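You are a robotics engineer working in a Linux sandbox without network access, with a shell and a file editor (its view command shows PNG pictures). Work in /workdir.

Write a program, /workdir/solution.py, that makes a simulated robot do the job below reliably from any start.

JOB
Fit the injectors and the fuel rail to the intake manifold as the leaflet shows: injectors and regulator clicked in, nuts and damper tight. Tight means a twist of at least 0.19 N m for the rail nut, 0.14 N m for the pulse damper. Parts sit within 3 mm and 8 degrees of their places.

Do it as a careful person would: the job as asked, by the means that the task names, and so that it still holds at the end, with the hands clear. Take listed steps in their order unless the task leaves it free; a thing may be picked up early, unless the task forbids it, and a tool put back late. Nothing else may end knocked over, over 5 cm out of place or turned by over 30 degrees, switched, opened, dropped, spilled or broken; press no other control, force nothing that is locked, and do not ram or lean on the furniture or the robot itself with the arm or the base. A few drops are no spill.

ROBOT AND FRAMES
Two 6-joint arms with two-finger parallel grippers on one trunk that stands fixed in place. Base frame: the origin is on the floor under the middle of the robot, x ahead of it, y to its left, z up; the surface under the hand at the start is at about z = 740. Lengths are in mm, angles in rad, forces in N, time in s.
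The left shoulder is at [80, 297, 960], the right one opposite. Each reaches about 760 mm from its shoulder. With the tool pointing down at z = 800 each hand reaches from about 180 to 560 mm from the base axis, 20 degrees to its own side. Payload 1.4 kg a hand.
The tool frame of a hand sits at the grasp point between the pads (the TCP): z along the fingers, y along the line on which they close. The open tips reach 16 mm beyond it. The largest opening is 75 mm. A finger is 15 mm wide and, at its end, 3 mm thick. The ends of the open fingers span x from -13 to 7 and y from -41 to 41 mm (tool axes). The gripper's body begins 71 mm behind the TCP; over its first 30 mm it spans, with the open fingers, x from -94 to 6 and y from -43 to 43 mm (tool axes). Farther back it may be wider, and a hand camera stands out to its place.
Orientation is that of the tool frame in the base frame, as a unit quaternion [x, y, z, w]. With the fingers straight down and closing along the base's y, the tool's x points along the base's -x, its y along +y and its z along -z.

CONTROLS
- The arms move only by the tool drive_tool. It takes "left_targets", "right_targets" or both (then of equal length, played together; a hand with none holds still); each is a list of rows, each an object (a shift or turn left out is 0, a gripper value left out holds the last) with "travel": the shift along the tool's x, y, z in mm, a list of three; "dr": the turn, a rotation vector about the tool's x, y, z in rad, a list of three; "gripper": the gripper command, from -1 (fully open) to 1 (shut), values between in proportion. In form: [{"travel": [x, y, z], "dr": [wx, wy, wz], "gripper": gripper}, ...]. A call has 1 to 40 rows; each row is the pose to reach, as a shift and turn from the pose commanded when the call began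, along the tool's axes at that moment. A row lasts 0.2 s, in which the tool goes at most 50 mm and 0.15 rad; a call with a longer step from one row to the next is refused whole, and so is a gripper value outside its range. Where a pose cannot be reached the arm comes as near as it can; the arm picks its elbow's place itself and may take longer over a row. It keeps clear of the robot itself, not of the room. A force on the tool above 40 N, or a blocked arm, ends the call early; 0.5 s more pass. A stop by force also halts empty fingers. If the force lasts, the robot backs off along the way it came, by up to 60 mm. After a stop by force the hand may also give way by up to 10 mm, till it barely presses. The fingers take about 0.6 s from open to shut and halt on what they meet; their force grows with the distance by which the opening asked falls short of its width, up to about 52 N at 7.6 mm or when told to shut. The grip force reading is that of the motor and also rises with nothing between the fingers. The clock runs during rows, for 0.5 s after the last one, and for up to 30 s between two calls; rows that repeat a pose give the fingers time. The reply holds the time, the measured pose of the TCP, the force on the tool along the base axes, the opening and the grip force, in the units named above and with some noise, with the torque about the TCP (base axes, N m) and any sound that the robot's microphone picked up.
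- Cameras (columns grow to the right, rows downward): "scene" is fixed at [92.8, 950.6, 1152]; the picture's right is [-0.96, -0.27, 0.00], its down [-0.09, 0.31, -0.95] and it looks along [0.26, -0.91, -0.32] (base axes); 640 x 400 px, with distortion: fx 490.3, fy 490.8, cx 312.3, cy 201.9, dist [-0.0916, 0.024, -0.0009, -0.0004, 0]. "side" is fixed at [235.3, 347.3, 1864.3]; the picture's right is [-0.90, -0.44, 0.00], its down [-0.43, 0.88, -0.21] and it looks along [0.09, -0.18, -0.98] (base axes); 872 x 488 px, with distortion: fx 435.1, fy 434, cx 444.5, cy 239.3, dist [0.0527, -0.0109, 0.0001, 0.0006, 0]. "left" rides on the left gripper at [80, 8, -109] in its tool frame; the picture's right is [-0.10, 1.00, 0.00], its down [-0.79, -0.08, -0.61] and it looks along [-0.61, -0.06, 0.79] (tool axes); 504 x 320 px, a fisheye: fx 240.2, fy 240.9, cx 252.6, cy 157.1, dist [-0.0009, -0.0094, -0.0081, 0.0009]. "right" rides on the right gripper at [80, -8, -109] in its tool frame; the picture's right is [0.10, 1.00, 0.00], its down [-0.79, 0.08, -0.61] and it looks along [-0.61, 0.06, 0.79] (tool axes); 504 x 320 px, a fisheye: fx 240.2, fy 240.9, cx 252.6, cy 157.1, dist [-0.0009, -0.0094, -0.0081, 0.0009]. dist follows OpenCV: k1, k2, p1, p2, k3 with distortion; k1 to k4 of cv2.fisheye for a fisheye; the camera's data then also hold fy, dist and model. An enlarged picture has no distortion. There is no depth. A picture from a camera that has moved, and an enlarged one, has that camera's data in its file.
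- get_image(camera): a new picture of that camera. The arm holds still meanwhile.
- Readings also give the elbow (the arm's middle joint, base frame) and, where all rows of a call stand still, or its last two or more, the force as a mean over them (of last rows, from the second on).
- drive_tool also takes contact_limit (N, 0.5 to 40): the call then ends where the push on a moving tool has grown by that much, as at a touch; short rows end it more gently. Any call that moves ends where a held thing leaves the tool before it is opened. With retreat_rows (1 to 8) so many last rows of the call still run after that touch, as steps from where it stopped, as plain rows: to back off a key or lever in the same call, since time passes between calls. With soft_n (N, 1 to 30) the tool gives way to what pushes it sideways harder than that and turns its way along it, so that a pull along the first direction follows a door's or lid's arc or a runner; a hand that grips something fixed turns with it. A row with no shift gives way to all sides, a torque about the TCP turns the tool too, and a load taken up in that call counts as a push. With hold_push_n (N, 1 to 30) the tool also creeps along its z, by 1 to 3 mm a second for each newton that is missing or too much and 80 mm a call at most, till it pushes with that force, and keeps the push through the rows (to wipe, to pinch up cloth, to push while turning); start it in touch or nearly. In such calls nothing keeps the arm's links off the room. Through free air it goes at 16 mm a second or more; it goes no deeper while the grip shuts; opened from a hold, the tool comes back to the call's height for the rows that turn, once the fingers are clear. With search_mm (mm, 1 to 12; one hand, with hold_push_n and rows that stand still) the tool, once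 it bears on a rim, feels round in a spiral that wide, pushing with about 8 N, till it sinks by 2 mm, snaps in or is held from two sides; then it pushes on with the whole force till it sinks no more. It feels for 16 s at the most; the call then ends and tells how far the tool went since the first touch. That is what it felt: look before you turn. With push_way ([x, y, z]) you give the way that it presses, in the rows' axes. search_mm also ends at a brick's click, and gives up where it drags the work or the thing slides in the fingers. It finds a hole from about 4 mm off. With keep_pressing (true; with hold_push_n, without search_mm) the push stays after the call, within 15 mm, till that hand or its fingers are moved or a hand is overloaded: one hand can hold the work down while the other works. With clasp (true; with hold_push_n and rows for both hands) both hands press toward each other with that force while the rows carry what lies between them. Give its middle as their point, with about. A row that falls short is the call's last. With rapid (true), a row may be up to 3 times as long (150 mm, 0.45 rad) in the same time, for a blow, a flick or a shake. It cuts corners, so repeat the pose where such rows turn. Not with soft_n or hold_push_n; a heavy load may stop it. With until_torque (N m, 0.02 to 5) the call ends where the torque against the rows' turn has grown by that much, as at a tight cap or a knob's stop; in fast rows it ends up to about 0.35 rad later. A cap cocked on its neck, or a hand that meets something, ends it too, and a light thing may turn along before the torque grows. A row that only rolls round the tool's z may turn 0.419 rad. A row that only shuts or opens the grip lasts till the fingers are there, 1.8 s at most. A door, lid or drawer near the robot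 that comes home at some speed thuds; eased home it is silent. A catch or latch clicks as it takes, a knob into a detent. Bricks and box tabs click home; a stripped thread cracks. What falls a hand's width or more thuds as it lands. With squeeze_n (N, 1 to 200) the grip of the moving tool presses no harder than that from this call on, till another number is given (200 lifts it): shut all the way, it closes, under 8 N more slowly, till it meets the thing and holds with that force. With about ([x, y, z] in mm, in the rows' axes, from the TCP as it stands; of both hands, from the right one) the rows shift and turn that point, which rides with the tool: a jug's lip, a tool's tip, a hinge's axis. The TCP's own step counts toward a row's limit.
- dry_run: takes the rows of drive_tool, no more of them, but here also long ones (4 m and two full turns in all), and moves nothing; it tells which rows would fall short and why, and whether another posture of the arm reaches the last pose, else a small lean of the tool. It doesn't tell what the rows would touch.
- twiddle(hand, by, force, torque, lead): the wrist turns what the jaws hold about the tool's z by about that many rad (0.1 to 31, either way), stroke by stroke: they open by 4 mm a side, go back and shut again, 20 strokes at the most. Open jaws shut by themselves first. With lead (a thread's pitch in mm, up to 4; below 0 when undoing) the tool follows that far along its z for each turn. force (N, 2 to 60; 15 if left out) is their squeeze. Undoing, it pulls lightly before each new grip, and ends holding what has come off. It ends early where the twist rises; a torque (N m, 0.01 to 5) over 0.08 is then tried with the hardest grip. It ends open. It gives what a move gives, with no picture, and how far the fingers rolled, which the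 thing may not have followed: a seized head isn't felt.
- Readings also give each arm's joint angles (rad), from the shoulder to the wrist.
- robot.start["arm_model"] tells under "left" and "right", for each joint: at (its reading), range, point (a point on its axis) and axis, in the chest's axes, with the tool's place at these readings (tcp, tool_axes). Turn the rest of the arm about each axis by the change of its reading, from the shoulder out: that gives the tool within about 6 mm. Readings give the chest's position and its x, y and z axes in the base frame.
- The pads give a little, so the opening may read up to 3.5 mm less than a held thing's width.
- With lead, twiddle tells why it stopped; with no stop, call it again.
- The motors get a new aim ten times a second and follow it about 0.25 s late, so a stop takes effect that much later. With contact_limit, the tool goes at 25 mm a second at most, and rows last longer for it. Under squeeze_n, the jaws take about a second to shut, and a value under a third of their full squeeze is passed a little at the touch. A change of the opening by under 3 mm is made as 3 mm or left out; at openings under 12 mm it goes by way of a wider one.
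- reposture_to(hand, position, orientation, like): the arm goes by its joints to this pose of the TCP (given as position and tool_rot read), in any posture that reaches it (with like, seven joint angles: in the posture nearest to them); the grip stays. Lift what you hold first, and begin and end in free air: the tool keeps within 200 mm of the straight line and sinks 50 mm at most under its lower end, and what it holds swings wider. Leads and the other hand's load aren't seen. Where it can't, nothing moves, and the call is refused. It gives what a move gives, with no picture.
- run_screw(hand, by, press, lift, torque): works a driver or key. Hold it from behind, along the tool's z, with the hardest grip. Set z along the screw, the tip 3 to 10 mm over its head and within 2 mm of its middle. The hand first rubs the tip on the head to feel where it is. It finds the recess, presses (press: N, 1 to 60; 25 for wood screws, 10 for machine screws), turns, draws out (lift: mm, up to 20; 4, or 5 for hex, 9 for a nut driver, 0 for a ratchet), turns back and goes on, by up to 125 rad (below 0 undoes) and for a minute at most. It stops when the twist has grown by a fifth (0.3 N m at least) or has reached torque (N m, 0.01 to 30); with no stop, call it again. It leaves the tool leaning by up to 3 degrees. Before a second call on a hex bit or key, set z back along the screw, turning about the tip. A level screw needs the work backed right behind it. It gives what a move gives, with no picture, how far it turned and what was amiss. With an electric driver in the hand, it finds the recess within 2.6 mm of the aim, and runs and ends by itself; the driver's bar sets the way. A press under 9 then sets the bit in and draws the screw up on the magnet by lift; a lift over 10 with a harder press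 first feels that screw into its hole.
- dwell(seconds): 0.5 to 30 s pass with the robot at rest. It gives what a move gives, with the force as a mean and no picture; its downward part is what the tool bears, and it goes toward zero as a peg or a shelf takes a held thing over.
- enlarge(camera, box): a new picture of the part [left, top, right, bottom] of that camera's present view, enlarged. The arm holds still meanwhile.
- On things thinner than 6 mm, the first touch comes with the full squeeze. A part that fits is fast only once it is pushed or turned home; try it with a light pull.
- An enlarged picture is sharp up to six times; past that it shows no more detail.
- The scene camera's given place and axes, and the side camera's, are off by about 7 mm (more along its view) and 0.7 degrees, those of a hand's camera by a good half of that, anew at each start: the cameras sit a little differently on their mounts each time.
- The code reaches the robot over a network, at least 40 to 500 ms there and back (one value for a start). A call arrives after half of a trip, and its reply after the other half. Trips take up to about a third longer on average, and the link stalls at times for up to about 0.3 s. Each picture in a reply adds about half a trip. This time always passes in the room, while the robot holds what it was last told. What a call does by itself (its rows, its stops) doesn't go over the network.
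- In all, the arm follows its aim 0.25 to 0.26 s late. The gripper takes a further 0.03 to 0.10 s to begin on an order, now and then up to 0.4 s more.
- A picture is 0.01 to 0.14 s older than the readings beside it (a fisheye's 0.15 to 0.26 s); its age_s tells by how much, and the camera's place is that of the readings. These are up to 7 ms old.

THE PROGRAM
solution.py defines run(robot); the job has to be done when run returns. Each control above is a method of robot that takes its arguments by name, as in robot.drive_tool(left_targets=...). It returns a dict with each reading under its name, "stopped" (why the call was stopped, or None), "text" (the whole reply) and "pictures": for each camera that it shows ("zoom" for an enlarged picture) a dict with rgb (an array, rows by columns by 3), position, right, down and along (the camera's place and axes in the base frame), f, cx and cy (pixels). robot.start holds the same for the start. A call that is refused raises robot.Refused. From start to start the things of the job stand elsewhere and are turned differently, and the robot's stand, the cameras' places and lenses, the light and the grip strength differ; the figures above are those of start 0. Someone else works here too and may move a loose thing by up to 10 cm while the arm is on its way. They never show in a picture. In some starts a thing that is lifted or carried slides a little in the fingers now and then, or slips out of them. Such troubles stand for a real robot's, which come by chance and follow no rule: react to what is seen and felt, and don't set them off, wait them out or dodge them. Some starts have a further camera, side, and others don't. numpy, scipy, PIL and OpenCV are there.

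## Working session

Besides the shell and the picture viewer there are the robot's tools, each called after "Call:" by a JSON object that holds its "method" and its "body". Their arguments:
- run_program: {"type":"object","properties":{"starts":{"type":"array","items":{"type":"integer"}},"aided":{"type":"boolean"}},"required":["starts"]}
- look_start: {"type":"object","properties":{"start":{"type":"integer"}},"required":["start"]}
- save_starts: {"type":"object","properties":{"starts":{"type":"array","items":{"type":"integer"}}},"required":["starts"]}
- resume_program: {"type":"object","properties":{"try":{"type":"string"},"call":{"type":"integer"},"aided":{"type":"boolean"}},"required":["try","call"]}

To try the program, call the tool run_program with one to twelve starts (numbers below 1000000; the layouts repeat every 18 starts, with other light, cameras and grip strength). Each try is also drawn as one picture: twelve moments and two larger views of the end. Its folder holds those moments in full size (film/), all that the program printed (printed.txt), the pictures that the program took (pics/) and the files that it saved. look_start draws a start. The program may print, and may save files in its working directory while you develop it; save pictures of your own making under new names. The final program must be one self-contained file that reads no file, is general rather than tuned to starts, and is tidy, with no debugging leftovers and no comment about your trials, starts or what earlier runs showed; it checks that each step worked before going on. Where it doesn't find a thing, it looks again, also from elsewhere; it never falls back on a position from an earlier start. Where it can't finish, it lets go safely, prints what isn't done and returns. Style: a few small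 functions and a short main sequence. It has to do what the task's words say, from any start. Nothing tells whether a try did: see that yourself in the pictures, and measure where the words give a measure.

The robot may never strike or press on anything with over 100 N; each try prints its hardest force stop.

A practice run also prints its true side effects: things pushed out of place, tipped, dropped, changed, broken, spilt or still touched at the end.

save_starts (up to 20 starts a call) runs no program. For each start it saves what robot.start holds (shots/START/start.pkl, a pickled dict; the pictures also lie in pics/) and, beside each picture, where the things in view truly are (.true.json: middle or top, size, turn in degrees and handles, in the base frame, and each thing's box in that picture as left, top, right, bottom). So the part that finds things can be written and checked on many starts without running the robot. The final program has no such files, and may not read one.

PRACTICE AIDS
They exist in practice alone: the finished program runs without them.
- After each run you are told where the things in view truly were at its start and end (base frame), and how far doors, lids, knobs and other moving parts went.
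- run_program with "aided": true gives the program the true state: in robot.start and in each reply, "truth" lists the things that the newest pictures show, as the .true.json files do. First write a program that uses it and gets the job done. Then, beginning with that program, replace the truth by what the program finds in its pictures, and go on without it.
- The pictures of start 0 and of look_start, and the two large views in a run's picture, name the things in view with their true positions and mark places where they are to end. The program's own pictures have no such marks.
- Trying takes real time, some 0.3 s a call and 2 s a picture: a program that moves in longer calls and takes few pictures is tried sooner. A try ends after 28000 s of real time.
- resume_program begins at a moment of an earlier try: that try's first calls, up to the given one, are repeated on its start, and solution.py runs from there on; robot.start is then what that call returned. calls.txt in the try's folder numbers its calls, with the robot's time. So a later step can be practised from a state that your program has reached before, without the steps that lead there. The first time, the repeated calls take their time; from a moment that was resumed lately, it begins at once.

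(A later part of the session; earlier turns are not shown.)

```bash
cd /workdir && cat src/g_find.py src/h_survey.py
```

```text
# ---------------------------------------------------------------- finding loose things

# Each colour's ranges of hue, saturation and brightness, measured from the manifold's grey.
COLOURS = {"green": (135, 161, 0.33, 9, -9, 9), "red": (-8, 20, 0.4, 9, -9, 9), "orange": (25, 44, 0.48, 9, -9, 9),
           "wood": (43, 72, 0.2, 0.75, -9, 9), "gold": (63, 110, 0.5, 1.3, -9, 9), "yellow": (70, 95, 1.1, 9, -9, 9),
           "black": (-180, 180, 0, 0.35, -9, -0.9), "dark": (-180, 180, 0, 0.35, -9, -0.55),
           "white": (-180, 180, 0, 0.15, 0.05, 9)}
BASES = (MANIFOLD, SEAL_BOARD, FITTINGS_BOARD, RAIL_REST)


def open_pixels(view):
    """Which pixels the hand does not cover."""
    mask, (shape, local) = np.ones(view.rgb.shape[:2], np.float32), view.hand[0]
    for solid in shape:
        cv2.fillConvexPoly(mask, cv2.convexHull(view.pixels(apply(local, solid.corners)).astype(np.int32)), 0)
    return mask


@functools.lru_cache(maxsize=8)
def coloured(view, colour):
    r, g, b = np.moveaxis(view.smooth - view.arm.grey, -1, 0)
    values = np.degrees(np.arctan2(g - b, r - g)), np.hypot(g - b, r - g), (r + g + b) / 3
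    ranges = np.reshape(COLOURS[colour], (3, 2))
    return open_pixels(view) * np.all([(v >= low) & (v <= high) for v, (low, high) in zip(values, ranges)], axis=0)


def in_sight(view, points):
    pixels = view.project(points)
    return view.inside(pixels, 2) & (sample(open_pixels(view), pixels[None])[0] > 0.5)


def first_hit(things, starts, rays):
    """Where rays that run downward meet the table or what stands on it as a base."""
    heights = np.arange(TABLE + 75, TABLE - 0.5, -1.0)
    points = starts[..., None, :] + rays[..., None, :] * ((heights - starts[..., 2:]) / rays[..., 2:])[..., None]
    hit = points[..., 2] <= TABLE
    for thing in things:
        if thing.kind in BASES:
            hit |= (thing.shape.distance(apply(inverse(thing.at), points.reshape(-1, 3)), 1) <= 0).reshape(hit.shape)
    return points[np.arange(len(points)), hit.argmax(-1)]


def ground(things, points):
    return first_hit(things, np.reshape(points, (-1, 3)), -Z)[:, 2]


def crowds(view, mask, size):
    """The rays through the densest parts of a mask, for patches of some mm, and where they meet the ground."""
    eye, middle = view.at[:3, 3], view.rays(view.size * [0.5, 0.2 if view.model == "fisheye" else 0.5])[0]
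    size = view.focal[0] * size * max(-middle[2], 0.3) / (eye[2] - TABLE)
    share = cv2.GaussianBlur(mask, (0, 0), size)
    tops = (share == ndimage.maximum_filter(share, int(3 * size) + 3)) & (share > 0.08)
    pixels = np.argwhere(tops)[np.argsort(-share[tops])][:80, ::-1]
    rays = view.rays(np.vstack([view.centre, pixels]))[1:]
    rays = rays[view.inside(pixels, 2) & (rays[:, 2] < -0.3)]
    return rays, first_hit(view.arm.things, eye, rays)


def lies_within(things, places, corners):
    local = apply(inverse(things[0].at), places)[:, :2]
    return ((local > corners[0]) & (local < corners[1])).all(1)


def spots(view, kind, count=6):
    """The likeliest places of a thing of this kind, by its colour, that no known thing explains."""
    rays, hits = crowds(view, coloured(view, kind.colour), min(kind.paint.std(0).max() * 0.7, 30))
    places = hits + rays * apply(kind.rests[0], kind.paint)[:, 2].mean() / rays[:, 2:]
    free = lies_within(view.arm.things, places, WORKPLACE)
    for thing in view.arm.things:
        place, hit, eye = (apply(inverse(thing.at), points) for points in (places, hits, view.at[:3, 3]))
        if thing.kind.colour == kind.colour:
            free &= ~thing.shape.hides(hit, eye) & (thing.shape.distance(hit, 10) > 3)
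        if thing.kind not in BASES:
            free &= thing.shape.distance(place, 10) > 2
    return places[free][:count]


def bare_pixels(view, level, corners, step):
    """Which pixels look at a level, between some corners, with nothing known in the way."""
    columns, rows = (np.arange((step - 1) / 2, size, step) for size in view.size)
    points = view.on_level(grid(rows, columns)[:, ::-1], level)
    bare = lies_within(view.arm.things, points, corners)
    bare[bare] = ~unseen(view.arm, points[bare], view.at[:3, 3])
    return cv2.resize(bare.reshape(len(rows), -1).astype(np.float32), view.size) * open_pixels(view)


def blots(view, kind):
    """The places on the bare table where the picture shows edges; a grey thing has no colour to tell it by."""
    bare = cv2.erode(bare_pixels(view, TABLE + 1, INNER_TABLE, 4), np.ones((13, 13)))
    rays, hits = crowds(view, bare * (norm(np.array(np.gradient(view.smooth.mean(-1))), axis=0) > 0.05), 0.4 * kind.shape.reach)
    return (hits + rays * kind.shape.middle[2] / rays[:, 2:])[:3]


def grain_of(kind):
    return float(np.clip(kind.shape.reach / 24, 0.9, 6))


def scan(view, kind, place, rests, yaws=(-np.pi, np.pi)):
    """Guesses (score, pose) of how a thing of the kind rests with its coloured part near a place."""
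    grain, scale = grain_of(kind), view.focal[0] / norm(place - view.at[:3, 3])
    edges = edge_maps(view, round(max(grain * scale * 0.8, 1) * 2) / 2)
    colour = cv2.GaussianBlur(coloured(view, kind.colour), (0, 0), max(grain * scale * 0.5, 0.7))
    shifts, painted = grid(*[np.arange(-10, 11) * grain] * 2), []
    level = np.median(ground(view.arm.things, place + grid([-4, 0, 4], [-4, 0, 4], [0])))
    if view.model != "fisheye":
        bare = bare_pixels(view, level + 10, WORKPLACE, 12)
        edges, colour = edges * bare, colour * bare + 0.6 * (1 - bare)

    def pixels(points):
        here = view.project(points)
        return here + np.tensordot(shifts, [view.project(points + axis) - here for axis in (X, Y)], 1)

    for rest in rests:
        twins = max(1, sum(rest[2, :3] @ twin[:3, :3] @ rest[2, :3] > 0.999 for twin in kind.twins))
        step = 2.5 * grain / kind.shape.reach if twins < 12 else 7
        for yaw in np.arange(yaws[0], min(yaws[1], yaws[0] + 2 * np.pi / twins), step):
            at = upright(Z * level, yaw) @ rest
            at = shifted(at, (place - apply(at, kind.paint).mean(0)) * [1, 1, 0])
            painted.append((sample(colour, pixels(apply(at, kind.paint))).mean(1), at))
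    enough, guesses = 0.7 * max(shares.max() for shares, _ in painted), []
    for shares, at in painted:
        if shares.max() >= enough:
            outline = Outline(view, kind.shape, inverse(view.at) @ at, step=2.2 * grain)
            scores = edge_scores(view, edges, outline, pixels(apply(at, outline.points))) + 0.15 * shares
            guesses.append((scores.max(), shifted(at, np.r_[shifts[scores.argmax()], 0])))
    return apart(guesses, 8 * grain)


def refine(views, thing, spread, spans, axes=None, play=1.5):
    """Fits a thing's pose, which is in doubt by a spread along and about some axes. Returns its quality and pose.

    Pictures taken from elsewhere than the first may each be off by some play.
    """
    shape, at, middle = thing.shape, thing.at, thing.middle
    axes = pose(middle) if axes is None else axes
    screens = [screens_for(view, thing) for view in views]
    apart_from_first = [norm(view.at[:3, 3] - views[0].at[:3, 3]) > 5 for view in views]

    def moved(x):
        return nudged(axes, x[:6]) @ inverse(axes) @ at

    def placed(x):
        offsets = iter(x[6:].reshape(-1, 3))
        return [(view, shape, inverse(view.at) @ shifted(moved(x), next(offsets) if off else 0), hiding)
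                for view, off, hiding in zip(views, apart_from_first, screens)]

    numbers, _, outlines = fit(placed, np.r_[spread, [play] * 3 * sum(apart_from_first)], spans)
    return sureness(outlines) * min(1, 0.5 + tint(views, thing, moved(numbers))), moved(numbers)


def tint(views, thing, at):
    """The share of a thing's coloured part that shows its colour."""
    points, shares = apply(at, thing.kind.paint), []
    for view in views:
        seen, others = in_sight(view, points), [(other.shape, other.at) for other in view.arm.things if other is not thing]
        for shape, place in others + [(shape, at) for shape in thing.kind.unpainted]:
            seen &= ~shape.hides(*[apply(inverse(place), p) for p in (points, view.at[:3, 3])])
        shares += list(sample(coloured(view, thing.kind.colour), view.project(points)[None])[0][seen])
    return sum(shares) / (len(shares) + 3)


def identify(views, kind, guesses, known=(0, None)):
    """The best quality and pose that a thing of the kind has, of some guesses and one that is known."""
    grain, slack = grain_of(kind), 0.25 if kind in (INJECTOR, REGULATOR) else 0.06 if kind is RAIL else 0.012
    spread, found = [3 * grain, 3 * grain, 2 + 20 * slack, slack, slack, 0.2], [known]
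    for _, at in guesses:
        points = apply(at, kind.skin)
        best = sorted(views, key=lambda view: -in_sight(view, points).mean() / norm(view.at[:3, 3] - at[:3, 3]))[:4]
        found.append(refine(best, Thing(kind, at), spread, [3 * grain, 1.8 * grain, 0.7 * grain]))
    return max(found, key=lambda pair: pair[0])


def find_large(views, kind):
    """The best quality and pose of a large thing, from whole pictures."""
    seeds = [(view, place) for view in views for place in spots(view, kind, 2)]
    ring = kind.shape.reach * 0.8 * spun(12)[:, :3, 0]
    seeds.sort(key=lambda seed: seed[0].rays(seed[0].project(seed[1]))[0, 2] - in_sight(seed[0], seed[1] + ring).mean())
    chosen = []
    for view, place in seeds:
        if sum(norm(place - other) < 100 for _, other in chosen) < 2:
            chosen.append((view, place))
    guesses = [guess for view, place in chosen[:6] for guess in scan(view, kind, place, kind.rests)[:2]]
    return identify(views, kind, guesses + [(0, shifted(views[0].arm.things[0].at, Z * (RAIL_SEAT + 5)))] * (kind is RAIL))


def find_leaflet(views, manifold):
    places = apply(manifold.at, grid([280, 380], [-180, -60, 60, 180], [140]))
    best = sorted(views, key=lambda view: -in_sight(view, places - [70, 0, 130]).sum())[:2]
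    guesses = [guess for view in best for place in places for guess in scan(view, LEAFLET, place, LEAFLET.rests, (-0.5, 0.5))]
    return identify(views, LEAFLET, apart(guesses, 40)[:6])


# ---------------------------------------------------------------- the bench and what is on it

SEEN = 0.5
LARGE = {SEAL_BOARD: 0.4, FITTINGS_BOARD: 0.4, RAIL: 0.45, RAIL_REST: 0.5, LEAFLET: 0.4}
PARTS = {SEAL: 4, INJECTOR: 4, SPACER: 2, NUT: 2, REGULATOR: 1, DAMPER: 1, RAIL: 1, DRIVER: 1}
PINS = {SEAL: (SEAL_BOARD, [(-85, 48), (-61, 16), (-85, -16), (-61, -48)]),
        SPACER: (FITTINGS_BOARD, [(-75, 45.5), (-75, -4.5)]), NUT: (FITTINGS_BOARD, [(-15, 45.5), (-15, -4.5)]),
        DAMPER: (FITTINGS_BOARD, [(-45, -47)]), DRIVER: (FITTINGS_BOARD, [(69.5, -42)])}
LEANING = {INJECTOR: [lying(10 + 35 * abs(slope) - 40 * slope, slope, roll)
                      for slope in (-0.7, -0.35, 0, 0.35, 0.7) for roll in np.arange(8) * np.pi / 4],
           REGULATOR: [lying(20 - 20 * slope, slope, roll) for slope in (-0.8, 0.3) for roll in np.arange(8) * np.pi / 4]}


class Bench:
    """The two arms and the things that are known."""

    def __init__(self, robot):
        self.manifold = Thing(MANIFOLD, pose([480, -10, TABLE]))
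        self.things, self.lost, self.last_seen, self.views = [self.manifold], [], {}, []
        self.arms = [Arm(robot, side, self.things) for side in ("left", "right")]
        self.arms[0].other, self.arms[1].other = self.arms[::-1]

    def all(self, kind):
        return [thing for thing in self.things if thing.kind is kind]

    def nearest_arms(self, point):
        return sorted(self.arms, key=lambda arm: norm(arm.shoulder[:3, 3] - point))


@contextlib.contextmanager
def keeping_high(arm):
    """Keeps the arm over the height of whatever may lie on the table."""
    unknown = Thing(Kind("unknown", Box([200, -600, 0], [900, 900, 140])), pose(Z * TABLE))
    arm.things.append(unknown)
    try:
        yield unknown
    finally:
        arm.things.remove(unknown)


def view_from_above(arm, point, distance, slope, tried=()):
    with keeping_high(arm) as unknown:
        return go_and_see(arm, point, distance, slope, tried, unknown)


def recall(views):
    """Sets an arm's readings back to those at which it took some pictures."""
    arm = views[0].arm
    arm.wander = np.zeros(6)
    arm.set_read(views[0].given @ inverse(arm.given_mount))
    for view in views:
        view.at = arm.at @ arm.mount
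    return views


def learn_anew(manifold, anchor, seed, looks):
    """Learns an arm's errors from the manifold: from a seed look, then from all. Tells how many disagree.

    The anchor arm says where the manifold stands; the other one learns where it is itself.
    """
    arm, view = seed[0].arm, seed[0]
    arm.unlearn()
    _, camera, doubt = first_sight(recall(seed)[0], manifold, 150 if anchor else 70)
    off = (apply(view.at @ inverse(camera), manifold.middle) - manifold.middle) * [anchor, anchor, 0]
    manifold.rest = shifted(manifold.rest, off)
    arm.doubt[:2, :2] += np.eye(2) * (30 if anchor else 10) ** 2
    arm.learn(shifted(camera, off), 9 * doubt)
    return sum(measure(recall(views), good=0.65) < 0.5 or norm(arm.wander[:3]) > 6 for views in looks)


def look_round(arm, manifold, anchor, out, across, tilt):
    """Finds the manifold and looks at it from some more sides. Returns the whole pictures if they agree."""
    with keeping_high(arm):
        move(arm, pose([out, across * arm.sign, 1040], turn(-Z * 0.35 * arm.sign) @ DOWN @ turn(-Y * tilt)))
    looks = [pictures(arm, [manifold.middle], 400)]
    if learn_anew(manifold, anchor, looks[0], looks):
        return []
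    point = apply(manifold.at, [20, 60 * arm.sign, 40])
    for slope in (0.8, 1.3, 0.6):
        if view_from_above(arm, point, 300, slope, [views[0].at[:3, 3] for views in looks]):
            looks.append(pictures(arm, [point], 260))
    agree = len(looks) > 2 and any(learn_anew(manifold, anchor, seed, looks) <= odd for odd in (0, 1) for seed in looks)
    return [views[0] for views in looks] if agree else []


def calibrate(arm, manifold, anchor):
    """Learns the arm's errors and its camera's grey from the manifold. Returns the pictures."""
    for start in ((370, 110, 0.15), (400, 180, 0.3), (330, 60, 0.1), (420, 80, 0.2), (350, 150, 0.25)):
        if views := look_round(arm, manifold, anchor, *start):
            break
    else:
        raise Trouble("the manifold is not to be seen")
    casting = apply(manifold.at, np.r_[grid([-10, 10], range(-150, 150, 10), [37]), grid([100, 112], range(-150, 140, 10), [66])])
    arm.grey = np.median(np.vstack([sample(view.smooth, view.project(casting)[None])[0][in_sight(view, casting)]
                                    for view in views]), 0)
    if anchor:
        off = np.r_[-arm.error[:2], 0]
        arm.error[:2], manifold.rest = 0, shifted(manifold.rest, off)
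        arm.set_read(arm.read)
        for view in views:
            view.at = shifted(view.at, off)
    return views


def sweep(arm, slope=1.3):
    """Wide pictures of the arm's half of the table."""
    views = []
    for x, y in ((340, 120), (340, 380), (540, 430), (720, 400), (620, 200)):
        if view_from_above(arm, np.array([x, y * arm.sign, TABLE + 10]), 350, slope):
            arm.rest()
            views.append(arm.picture())
    return views


def get_bearings(bench):
    """Calibrates the arms that have not been yet, and keeps their wide pictures of the table."""
    for arm in bench.arms:
        with keeping_high(arm):
            park(arm)
    for arm in bench.arms:
        if all(view.arm is not arm for view in bench.views):
            fit_mount(arm)
            bench.views += calibrate(arm, bench.manifold, not bench.views) + sweep(arm)
            with keeping_high(arm):
                park(arm)


def survey(bench):
    """Finds the large things, then the small ones."""
    for kind in LARGE:
        if not bench.all(kind):
            search(bench, kind, bench.views)
    if not bench.all(RAIL_REST):
        bench.things += [Thing(RAIL_REST, upright([*rail.at[:2, 3], TABLE], yaw_of(rail.at)))
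                         for rail in bench.all(RAIL) if 8 < rail.at[2, 3] - TABLE < 30 and rail.at[2, 2] > 0.9]
    for kind in (DRIVER, SPACER, NUT, DAMPER, REGULATOR, SEAL, INJECTOR):
        if len(bench.all(kind)) < PARTS[kind]:
            search(bench, kind, bench.views, on_pins(bench, kind))
    for kind, count in PARTS.items():
        if len(bench.all(kind)) < count:
            with contextlib.suppress(Trouble):
                look_for(bench, kind)


def on_pins(bench, kind):
    """The places on the boards that are meant for things of the kind."""
    board_kind, pins = PINS.get(kind, (None, []))
    return [apply(board.at, [way * x, way * y, BOARD_TOP + kind.paint[:, 2].mean()]) for board in bench.all(board_kind)
            for way in np.sign(board.at[0, 0]) * np.array([1, -1]) for x, y in pins]


def likely_places(kind, views):
    """Where there are signs of a thing of the kind, first where there are in most pictures."""
    for signs in (blots, spots) if kind is DAMPER else (spots, blots):
        seen = np.vstack([np.zeros((0, 3))] + [signs(view, kind) for view in views])
        for _ in range(7):
            if len(seen):
                near = norm(seen[:, None] - seen, axis=-1) < 25
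                crowd = near[near.sum(1).argmax()]
                yield np.median(seen[crowd], 0)
                seen = seen[~crowd]


def grounded(bench, kind, at):
    """A thing that has been seen at a pose, raised a little if that has it sunk into the ground."""
    points = apply(at, kind.skin)
    return Thing(kind, shifted(at, Z * np.clip(ground(bench.things, points).min() - points[:, 2].min(), 0, 5)))


def credible(bench, thing, quality):
    """Whether a find is a further thing. It takes more in the manifold's shadows, and where finds have come to nothing."""
    def nearby(others, gap):
        return sum(other.kind is thing.kind and norm(other.middle - thing.middle) < gap for other in others)

    shaded = thing.kind in (SPACER, DAMPER) and MANIFOLD.shape.distance(apply(inverse(bench.manifold.at), [thing.middle])) < 25
    return not nearby(bench.things, 10) and (quality > SEEN + 0.14 or not shaded and nearby(bench.lost, 15) < 2)


def search(bench, kind, views, places=()):
    """Finds things of the kind at some places or where wide pictures hint at them. Tells whether all are known."""
    if kind in LARGE:
        quality, at = find_leaflet(views, bench.manifold) if kind is LEAFLET else find_large(views, kind)
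        bench.things += [grounded(bench, kind, at)] if quality > LARGE[kind] else []
        return bool(bench.all(kind))
    for place in itertools.chain(places, likely_places(kind, views)):
        if all(thing.shape.distance(apply(inverse(thing.at), [place]))[0] > 6 for thing in bench.all(kind)):
            quality, at = inspect(bench, kind, place)
            if quality > SEEN and credible(bench, Thing(kind, at), quality):
                bench.things.append(grounded(bench, kind, at))
        if len(bench.all(kind)) >= PARTS[kind]:
            return True
    return False


def look_for(bench, kind, near=None):
    """Looks for missing things of a kind: round a place, then all over the table, each time from other sides."""
    tried = []
    for slope in (1.3, 1.0, 0.8) if near is not None else ():
        place = np.r_[near[:2], ground(bench.things, near) + 12]
        for arm in bench.nearest_arms(near):
            park(arm.other)
            if view_from_above(arm, place, 300, slope, tried):
                views = pictures(arm, [place], 300)
                if search(bench, kind, views, [] if tried or near[2] > place[2] + 20 else [place]):
                    return
                tried.append(views[0].at[:3, 3])
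                break
    for slope, arm in itertools.product((1.0, 1.45, 0.7), bench.arms):
        park(arm.other)
        if search(bench, kind, sweep(arm, slope), on_pins(bench, kind)):
            return
    bench.lost.clear()
    raise Trouble(f"no further {kind.name} is to be found", 3)


def close_view(bench, place, size, tried):
    """An enlarged picture of a place, from where an arm is if that will do, else from a new side."""
    around = place + grid([-15, 15], [-15, 15], [5])
    for arm in bench.nearest_arms(place):
        camera = arm.at @ arm.mount
        local = apply(inverse(camera), around)
        near = norm(local, axis=1).max() < 280 and (unit(local)[:, 2] > 0.85).all()
        if tried or not near or fingers(round(arm.gap)).hides(apply(arm.mount, local), arm.mount[:3, 3]).any():
            park(arm.other)
            if not go_and_see(arm, place, 200, 1.15, tried):
                continue
            arm.rest()
        return arm.picture(place, size)


def recognise(views, kind, place, before):
    """The best quality and pose of a thing of the kind near a place, given the best one so far."""
    best = identify(views, kind, scan(views[0], kind, place, kind.rests)[:3] + ([before] if before[0] else []))
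    for spot in spots(views[0], kind, 3):
        if best[0] < SEEN and 6 < norm(spot - place) < 45:
            best = identify(views, kind, scan(views[0], kind, spot, kind.rests)[:2], best)
    if kind in LEANING and len(views) > 1 and 0.25 < best[0] < 0.56:
        heading = np.arctan2(best[1][1, 2], best[1][0, 2])
        for yaw in (heading, heading + np.pi):
            guesses = scan(views[0], kind, apply(best[1], kind.paint).mean(0), LEANING[kind], (yaw - 0.45, yaw + 0.45))
            best = identify(views, kind, guesses[:3], best)
    return best


def inspect(bench, kind, place):
    """The best quality and pose of a thing of the kind at a place. What can lean is seen from two sides."""
    views, best = [], (0, None)
    while len(views) < 3:
        view = close_view(bench, place, 2 * kind.shape.reach + 60, [view.at[:3, 3] for view in views])
        if view is None:
            break
        views.insert(0, view)
        best = recognise(views, kind, place, best)
        if best[0] < 0.25 or best[0] > SEEN and (kind not in LEANING or len(views) > 1):
            break
        place = apply(best[1], kind.paint).mean(0)
    return best
```

```bash
cd /workdir && cat src/d_arm.py src/e_routes.py
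```

```text
# ---------------------------------------------------------------- arms

LINKS, BEND, TCP = np.array([264.0, 252.2, 73.7]), 0.2404, np.array([43.0, 0, 167.0])
LOW = np.array([-2.5, -1.536, 0.035, -1.536, -1.536, -2.059])
HIGH = np.array([2.5, 2.059, 3.054, 1.536, 1.536, 2.059])
# An arm's lasting errors (its shoulder's pose, its joints' zeros, its hand's pose), and those that change as it moves.
ERRORS = np.r_[[12] * 3, [0.02] * 3, [0.015] * 3, [0.06] * 3, [1.5] * 3, [0.007] * 3]
WANDER = np.r_[[1.3] * 3, [0.005] * 3]
STIFFNESS, FLEX = np.array([300e3, 370e3, 370e3, 11e3, 11e3, 11e3]), 0.22


class Trouble(Exception):
    """A step has not worked out. The weight is how much of the patience for that step it takes."""

    def __init__(self, what, weight=1):
        super().__init__(what)
        self.weight = weight


class Lost(Trouble):
    """A thing has to be laid down, if it is held, and looked for anew."""

    def __init__(self, thing, why="is not where it was"):
        super().__init__(f"the {thing.kind.name} {why}")
        self.thing = thing


def chain(q):
    """The joints' places and the tool's pose, from the shoulder's axis, at the joint angles q."""
    yaw, slopes = turns(Z, q[..., 0]), np.cumsum(q[..., 1:4], -1) - [0, BEND, 0]
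    steps = np.stack([np.sin(slopes), 0 * slopes, np.cos(slopes)], -1) * LINKS[:, None]
    points = (np.cumsum(steps, -2) + 20 * X) @ np.swapaxes(yaw, -1, -2)
    rot = yaw @ turns(Y, slopes[..., 2]) @ turns(X, q[..., 4]) @ turns(Z, q[..., 5])
    return points, pose(points[..., 2, :] + rot @ TCP, rot)


def joint_angles(tool):
    """The angles that bring the tool there; the arm is straight where that is too far."""
    wrist = tool[..., :3, 3] - tool[..., :3, :3] @ TCP
    yaw = np.arctan2(wrist[..., 1], wrist[..., 0])
    rot = turns(Z, -yaw) @ tool[..., :3, :3]
    slope = wrap(np.arctan2(rot[..., 0, 2], rot[..., 2, 2]) - 2.3) + 2.3
    out = np.hypot(wrist[..., 0], wrist[..., 1]) - 20 - LINKS[2] * np.sin(slope)
    up = wrist[..., 2] - LINKS[2] * np.cos(slope)
    elbow = np.arccos(np.clip((out ** 2 + up ** 2 - LINKS[0] ** 2 - LINKS[1] ** 2) / (2 * LINKS[0] * LINKS[1]), -1, 1))
    shoulder = np.arctan2(out, up) - np.arctan2(LINKS[1] * np.sin(elbow), LINKS[0] + LINKS[1] * np.cos(elbow))
    return np.stack([yaw, shoulder, elbow + BEND, slope - shoulder - elbow - BEND,
                     np.arcsin(np.clip(-rot[..., 1, 2], -1, 1)), np.arctan2(rot[..., 1, 0], rot[..., 1, 1])], -1)


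class Arm:
    """An arm with its camera. It learns how its true pose differs from the readings."""

    def __init__(self, robot, side, things):
        self.robot, self.side, self.things, self.sign = robot, side, things, 1 if side == "left" else -1
        self.shoulder = pose([60, 300 * self.sign, 960])
        self.unlearn()
        self.other, self.load, self.grey, self.mishaps = None, None, np.zeros(3), []
        self.shut, self.sounds = False, []
        self.note(robot.start)
        self.whole = View(robot.start["pictures"][side])
        self.mount = self.given_mount = inverse(self.read) @ self.whole.given

    def unlearn(self):
        self.error, self.doubt, self.wander = np.zeros(len(ERRORS)), np.diag(ERRORS ** 2), np.zeros(6)

    def note(self, reply):
        self.reply, self.gap = reply, reply[self.side + "_finger_gap"]
        self.force, self.moment = (np.array(reply[self.side + key]) for key in ("_force", "_moment"))
        self.set_read(pose(reply[self.side + "_position"], Rotation.from_quat(reply[self.side + "_tool_rot"]).as_matrix()))
        self.sounds += [(sound, self.at[:3, 3]) for line in re.findall("heard:.*", reply["text"])
                        for sound in re.findall("snap|pop", line)]
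        return reply

    def set_read(self, read):
        self.read, self.q = read, joint_angles(inverse(self.shoulder) @ read)
        self.at = self.tool(self.q)

    def base(self):
        return nudged(self.shoulder, self.error[:6])

    def tool(self, q, error=None):
        """The tool's true pose where the joints read q."""
        e = self.error if error is None else error
        return nudged(nudged(self.shoulder, e[:6]) @ chain(q + e[6:12])[1], e[12:] + self.wander)

    def angles(self, tools):
        """What the joints read where the tool truly has these poses."""
        hand = nudged(np.eye(4), self.error[12:] + self.wander)
        return joint_angles(inverse(self.base()) @ tools @ inverse(hand)) - self.error[6:12]

    def leeway(self, q):
        """How far the joints are from their stops, and the arm from being straight, where its errors grow."""
        straight = (q[..., 2] - BEND - 0.15 - 5 * max(0, abs(self.error[9]) - 0.045)) / 2
        return np.minimum(np.minimum(np.minimum(q - LOW, HIGH - q).min(-1), straight), 1.3 - np.abs(q[..., 4]))

    def shyness(self, tools):
        """A cost for poses near those where the arm has had a mishap."""
        return sum(8 * np.exp(-(((tools - mishap) / [0.4, 0.4, 0.4, 50]) ** 2).sum((-1, -2))) for mishap in self.mishaps)

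    def slope(self):
        """How the camera's pose changes with each error."""
        here = self.at @ self.mount
        return np.array([difference(here, self.tool(self.q, self.error + e) @ self.mount) / e.sum()
                         for e in np.diag(ERRORS * 1e-3)]).T

    def root(self):
        """The camera's pose is off by this matrix times standard numbers."""
        slope = self.slope()
        return 1.5 * np.linalg.cholesky(slope @ self.doubt @ slope.T + np.diag(WANDER ** 2))

    def learn(self, camera, doubt):
        """Takes in a measured pose of the camera. What the lasting errors leave open, or is a surprise, holds only nearby."""
        before, noise, self.wander = self.error, doubt + np.diag(WANDER ** 2), np.zeros(6)
        for _ in range(3):
            self.at = self.tool(self.q)
            slope = self.slope()
            miss, expected = difference(self.at @ self.mount, camera) + slope @ (self.error - before), slope @ self.doubt @ slope.T
            surprise = max(1, miss @ np.linalg.solve(expected + noise, miss) / 20)
            gain = self.doubt @ slope.T @ np.linalg.inv(expected + noise * surprise ** 2)
            self.error = before + gain @ miss
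        self.doubt = self.doubt - gain @ slope @ self.doubt + np.diag((0.005 * ERRORS) ** 2)
        for _ in range(2):
            self.wander = self.wander + difference(self.tool(self.q), camera @ inverse(self.mount))
        self.at = self.tool(self.q)

    def forget(self, q):
        """Lets the error that holds only nearby fade for a move to the angles q."""
        self.wander = self.wander * np.exp(-(norm(q - self.q) / 0.7) ** 2)
        self.at = self.tool(self.q)

    def drive(self, path, **options):
        """Plays the joint angles of a path as rows; tells whether the call was stopped."""
        steps = difference(self.read, self.shoulder @ chain(np.asarray(path))[1])
        rows = [dict(travel=step[:3].tolist(), dr=step[3:].tolist()) for step in steps]
        try:
            return self.note(self.robot.drive_tool(**{self.side + "_targets": rows}, **options))["stopped"]
        except self.robot.Refused as refusal:
            raise Trouble(f"a move of the {self.side} arm was refused: {refusal}") from None

    def follow(self, path, pace=1.0):
        """Goes through a dense path of joint angles in free air."""
        reads = self.shoulder @ chain(path)[1]
        steps = difference(reads[:-1], reads[1:])
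        rows = np.r_[0, np.cumsum(np.maximum(norm(steps[:, :3], axis=1) / 38, norm(steps[:, 3:], axis=1) / 0.115))] / pace
        marks = np.linspace(0, max(rows[-1] - 0.2, 0), int(rows[-1]) + 2)[1:]
        marks = np.r_[marks, rows[-1]] if rows[-1] > 0.4 else rows[-1:]
        path = np.transpose([np.interp(marks, rows, column) for column in path.T])
        for chunk in np.array_split(path, len(path) // 20 + 1):
            before = norm(self.force)
            if self.drive(chunk) or norm(self.force) > max(before, 24):
                raise Trouble(f"the {self.side} arm was stopped on its way")
            if "out of reach" in self.reply["text"] and norm(self.at[:3, 3] - self.tool(chunk[-1])[:3, 3]) > 15:
                raise Trouble(f"the {self.side} arm falls short")

    def line(self, target):
        step = difference(self.at, target)
        return self.angles(np.array([nudged(self.at, step * s) for s in np.linspace(0, 1, 12)]))

    def slide(self, target, pace=1.0, within=None):
        """Goes straight to a pose, then corrects till it is within so many mm, or gives way if it touches something."""
        self.follow(self.line(target), pace)
        if within:
            self.settle(target, within)

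    def settle(self, target, within):
        for _ in range(4):
            miss = difference(self.at, target)
            if norm(self.force) > 12:
                return self.follow(self.line(shifted(self.at, unit(self.force) * 2)))
            if norm(miss[:3]) < within and norm(miss[3:]) < within / 60:
                return
            self.follow(self.line(target))

    def push(self, force, seconds=1.0):
        """Creeps straight down, or up for a force under zero, by about a mm a second for each newton that is missing."""
        rows, way = [{}] * int(np.clip(seconds * 5, 2, 40)), -np.sign(force) * self.at[2, :3]
        self.note(self.robot.drive_tool(**{self.side + "_targets": rows}, hold_push_n=abs(force), push_way=way.tolist()))

    def press(self, point, force):
        """Presses straight down at a point for a moment.

        Each soft joint is aimed as far beyond its place as it gives way under that force.
        """
        local = apply(inverse(self.at), point)
        levers = np.array([apply(self.tool(self.q + e), local)[2] - point[2] for e in np.eye(6) * 1e-4]) * 1e4
        beyond = self.angles(shifted(self.at, -Z * FLEX * force)) - self.q - force * levers / STIFFNESS
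        self.drive(self.q + np.outer(np.interp(range(1, 18), [0, 8, 12, 17], [0, 1, 1, 0]), beyond))

    def clicked(self):
        """Whether the last that was heard is the snap of a part going in."""
        return bool(self.sounds) and self.sounds[-1][0] == "snap"

    def jaws(self, gap, squeeze=200):
        rows, self.shut = [dict(gripper=float(np.clip(1 - gap / 37.5, -1, 1)))], not gap
        self.note(self.robot.drive_tool(**{self.side + "_targets": rows}, squeeze_n=squeeze))

    def rest(self, seconds=0.5):
        self.note(self.robot.dwell(seconds=seconds))

    def picture(self, point=None, size=None):
        """The camera's whole picture, or the enlarged part that is size mm wide at a point."""
        if point is None:
            view = self.whole = View(self.robot.get_image(camera=self.side)["pictures"][self.side])
        else:
            local = apply(inverse(self.at @ self.mount), point)
            half = np.clip(self.whole.focal[0] * size / 2 / norm(local), 42, 150)
            middle = np.clip(self.whole.pixels(local), half, self.whole.size - half)
            box = np.r_[middle - half, middle + half].round().astype(int).tolist()
            view = View(self.robot.enlarge(camera=self.side, box=box)["pictures"]["zoom"])
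        self.set_read(view.given @ inverse(self.given_mount))
        view.at, view.arm = self.at @ self.mount, self
        view.hand = [(fingers(round(self.gap)), inverse(self.mount))]
        return view


# ---------------------------------------------------------------- keeping clear of things

def margin(points):
    """The room that the hand needs at points in its frame: the more, the farther from the fingertips."""
    return np.clip(0.06 * norm(points - PINCH, axis=-1) - 1, 0, 9)


@functools.lru_cache(maxsize=None)
def hand_skin():
    """Points on the shut hand, the room that each needs, and how each moves with the gap."""
    jaws = np.vstack([Shape(*fingers(0)[:2]).skin(6), Shape(*fingers(0)[2:6]).skin(15)])
    points = np.vstack([jaws, Shape(fingers(0)[6], *HAND_BODY).skin(22)])
    return points, margin(points), np.sign(points) * Y / 2 * (np.arange(len(points)) < len(jaws))[:, None]


def hand_points(gap):
    points, needs, travel = hand_skin()
    return points + travel * gap, needs


def arm_solids(arm, q, gap):
    """The arm as a list of shapes with their poses; its links include the room that the robot keeps round them."""
    joints = np.vstack([[0, 0, -90], chain(q + arm.error[6:12])[0]])
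    links = Shape(*[Tube(-45, norm(b - a) + 45, 70, at=frame(a, b - a, Y + 0.1)) for a, b in zip(joints, joints[1:])])
    return [(links, arm.base()), (HAND_BODY, arm.tool(q)), (fingers(round(gap)), arm.tool(q))]


def obstacles(arm, but=None, other=True):
    """What the arm must keep clear of, as shapes with their poses."""
    out = [(thing.shape, thing.at) for thing in arm.things if thing is not but and thing.arm is not arm]
    out += [(STAND, arm.base() @ inverse(arm.shoulder))] + [(shape, arm.things[0].at) for shape in ROOM]
    return out + (arm_solids(arm.other, arm.other.q, arm.other.gap) if other else [])


def clearance(points, needs, solids, limit=25.0, floor=TABLE):
    """For each set of points, the least room to spare; up to a limit."""
    room = np.minimum((points[..., 2] - floor - needs).min(-1), limit)
    needs = np.broadcast_to(needs, points.shape[1])
    middle = points.mean(1)
    reach = (norm(points - middle[:, None], axis=-1) + needs).max(1)
    for shape, at in solids:
        back = inverse(at)
        outside = norm(np.maximum(np.abs(apply(back, middle) - shape.middle) - shape.high + shape.middle, 0), axis=1)
        near = np.flatnonzero((outside < reach + limit) & (room > -3))
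        if len(near):
            local = apply(back, points[near].reshape(-1, 3))
            spare = np.maximum(shape.low - local, local - shape.high).max(1) - np.tile(needs, len(near))
            close = spare < np.repeat(room[near], len(needs))
            spare[close] = shape.distance(local[close], limit + needs.max()) - np.tile(needs, len(near))[close]
            room[near] = np.minimum(room[near], spare.reshape(len(near), -1).min(1))
    return room


def own_room(joints, tools):
    """How much room the camera and the fingertips leave to the arm's own shoulder and upper arm."""
    shares = np.linspace(0, 1, 8)[:, None]
    limb = np.concatenate(np.broadcast_arrays(joints[:, :1] * shares, -90 * Z * shares), 1)
    return norm(apply(tools, [[88, 0, -120], PINCH])[:, :, None] - limb[:, None], axis=-1).min((1, 2)) - 80


def room_for(arm, q, gap, solids, load=None):
    """The clearance of the arm, and of what it holds, at each of many joint angles."""
    if len(q) > 400:
        return np.concatenate([room_for(arm, part, gap, solids, load) for part in np.array_split(q, len(q) // 200)])
    joints, tools = chain(q + arm.error[6:12])
    own, tools = own_room(joints, tools), arm.base() @ tools @ nudged(np.eye(4), arm.error[12:] + arm.wander)
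    hand, needs = hand_points(gap)
    if load:
        hand, needs = np.vstack([hand, apply(load.hold, load.kind.skin)]), np.r_[needs, np.zeros(len(load.kind.skin))]
    links = np.concatenate([joints[:, :1] + np.linspace(0, 1, 7)[:, None] * (joints[:, 1:2] - joints[:, :1]),
                            joints[:, 2:]], 1)
    tips = apply(inverse(tools), np.vstack([apply(at, shape.tips) for shape, at in solids] + [0 * Z]))
    spare = Shape(*fingers(round(gap)), *HAND_BODY).distance(tips.reshape(-1, 3), 38).reshape(len(q), -1) - TIP - margin(tips)
    return np.min([own, spare.min(1), clearance(apply(tools, hand), needs, solids),
                   clearance(apply(arm.base(), links), 42.0, solids)], 0)


def reachable(q):
    return np.clip(q, LOW + 0.08 + np.eye(6)[2] * 0.36, HIGH - 0.08)


def home(arm):
    return pose([270, 390 * arm.sign, 1010], turn(Z * 0.4 * arm.sign) @ DOWN @ turn(-Y * 0.1))


def detours(arm, target):
    """Lists of joint angles to pass on the way to a pose, the shortest first."""
    def raised(tool, lift):
        return reachable(arm.angles(shifted(tool, Z * lift)))

    yield []
    for lift in (25, 60, 110, 180):
        level = max(arm.at[2, 3], target[2, 3]) + lift
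        ends = [raised(tool, level - tool[2, 3]) for tool in (arm.at, target)]
        yield from (ends[:1], ends[1:], ends, [raised(arm.at, lift), raised(target, lift)])
    yield [raised(arm.at, 60), arm.angles(home(arm)), raised(target, 60)]
    chance = np.random.default_rng(0)
    for _ in range(60):
        backs = [raised(tool @ pose(-Z * chance.uniform(0, 60)), chance.uniform(0, 120)) for tool in (arm.at, target)]
        yield [backs[0], reachable((backs[0] + backs[1]) / 2 + chance.normal(0, 0.35, 6)), backs[1]]


def route(arm, target):
    """A dense path of joint angles to a pose that keeps clear of everything, if there is one."""
    solids, best = obstacles(arm), (-8, None)
    for stops in detours(arm, target):
        stops = [arm.q, *stops, arm.angles(target)]
        path = np.vstack([arm.q] + [np.linspace(a, b, int(norm(b - a) / 0.04) + 3)[1:] for a, b in zip(stops, stops[1:])])
        room = room_for(arm, path, arm.gap, solids, arm.load)
        gone = np.r_[0, np.cumsum(norm(np.diff(chain(path)[1][:, :3, 3], axis=0), axis=1))]
        wanted = np.minimum(np.minimum(room[0] + 0.15 * gone, room[-1] + 0.15 * (gone[-1] - gone)) - 2, 18)
        best = max(best, ((room - wanted).min(), path), key=lambda pair: pair[0])
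        if best[0] >= 0:
            break
    return best[1]


def move(arm, target):
    arm.forget(arm.angles(target))
    path = route(arm, target)
    if path is None:
        raise Trouble(f"the {arm.side} arm finds no free way")
    arm.mishaps.append(target)
    arm.follow(path)
    if norm(arm.force) > 14:
        raise Trouble(f"the {arm.side} arm has met something")
    arm.mishaps.pop()


def park(arm):
    if norm(arm.at[:3, 3] - home(arm)[:3, 3]) > 30:
        move(arm, home(arm))


def unseen(arm, points, eye, but=None):
    """Which of the points are hidden from the eye."""
    return np.any([shape.hides(apply(inverse(at), points), apply(inverse(at), eye))
                   for shape, at in obstacles(arm, but)], axis=0)


def vantages(arm, point, distance, slope, tried, but):
    """Poses from which the arm's camera sees the point well, and from another side than those tried."""
    yaw, fall, away = grid(np.arange(-2.2, 2.3, 0.2), np.arange(0.35, 1.6, 0.12), distance * np.array([1, 1.3, 1.7, 2.2])).T
    rays = np.c_[np.cos(fall) * np.cos(yaw), np.cos(fall) * np.sin(yaw), -np.sin(fall)]
    rots = turns(Z, yaw) @ DOWN @ turns(Y, fall - 1.26)
    eyes = point - rays * away[:, None]
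    tools = pose(eyes - rots @ arm.mount[:3, 3], rots)
    q = arm.angles(tools)
    cost = np.abs(fall - slope) + 2 * np.log(away / distance) + 0.2 * np.abs(q[:, 4:]).sum(1) + 0.1 * norm(q - arm.q, axis=1)
    cost += arm.shyness(tools) + sum(2 * (rays @ unit(point - eye)) ** 4 for eye in tried)
    order = np.array([i for i in np.argsort(cost) if arm.leeway(q[i]) > 0.08][:300], int)
    if len(order):
        order = order[room_for(arm, q[order], arm.gap, obstacles(arm), arm.load) > 20][:60]
    hidden = [unseen(arm, point + grid([-8, 0, 8], [-8, 0, 8], [-4, 6]), eyes[i], but).mean() for i in order]
    return tools[order[np.argsort(cost[order] + 5 * np.array(hidden))]]


def go_and_see(arm, point, distance, slope, tried=(), but=None):
    """Takes the arm's camera to where it sees the point; tells whether it could."""
    for target in vantages(arm, point, distance, slope, tried, but)[:15:3]:
        if route(arm, target) is not None:
            move(arm, target)
            return True
    return False
```

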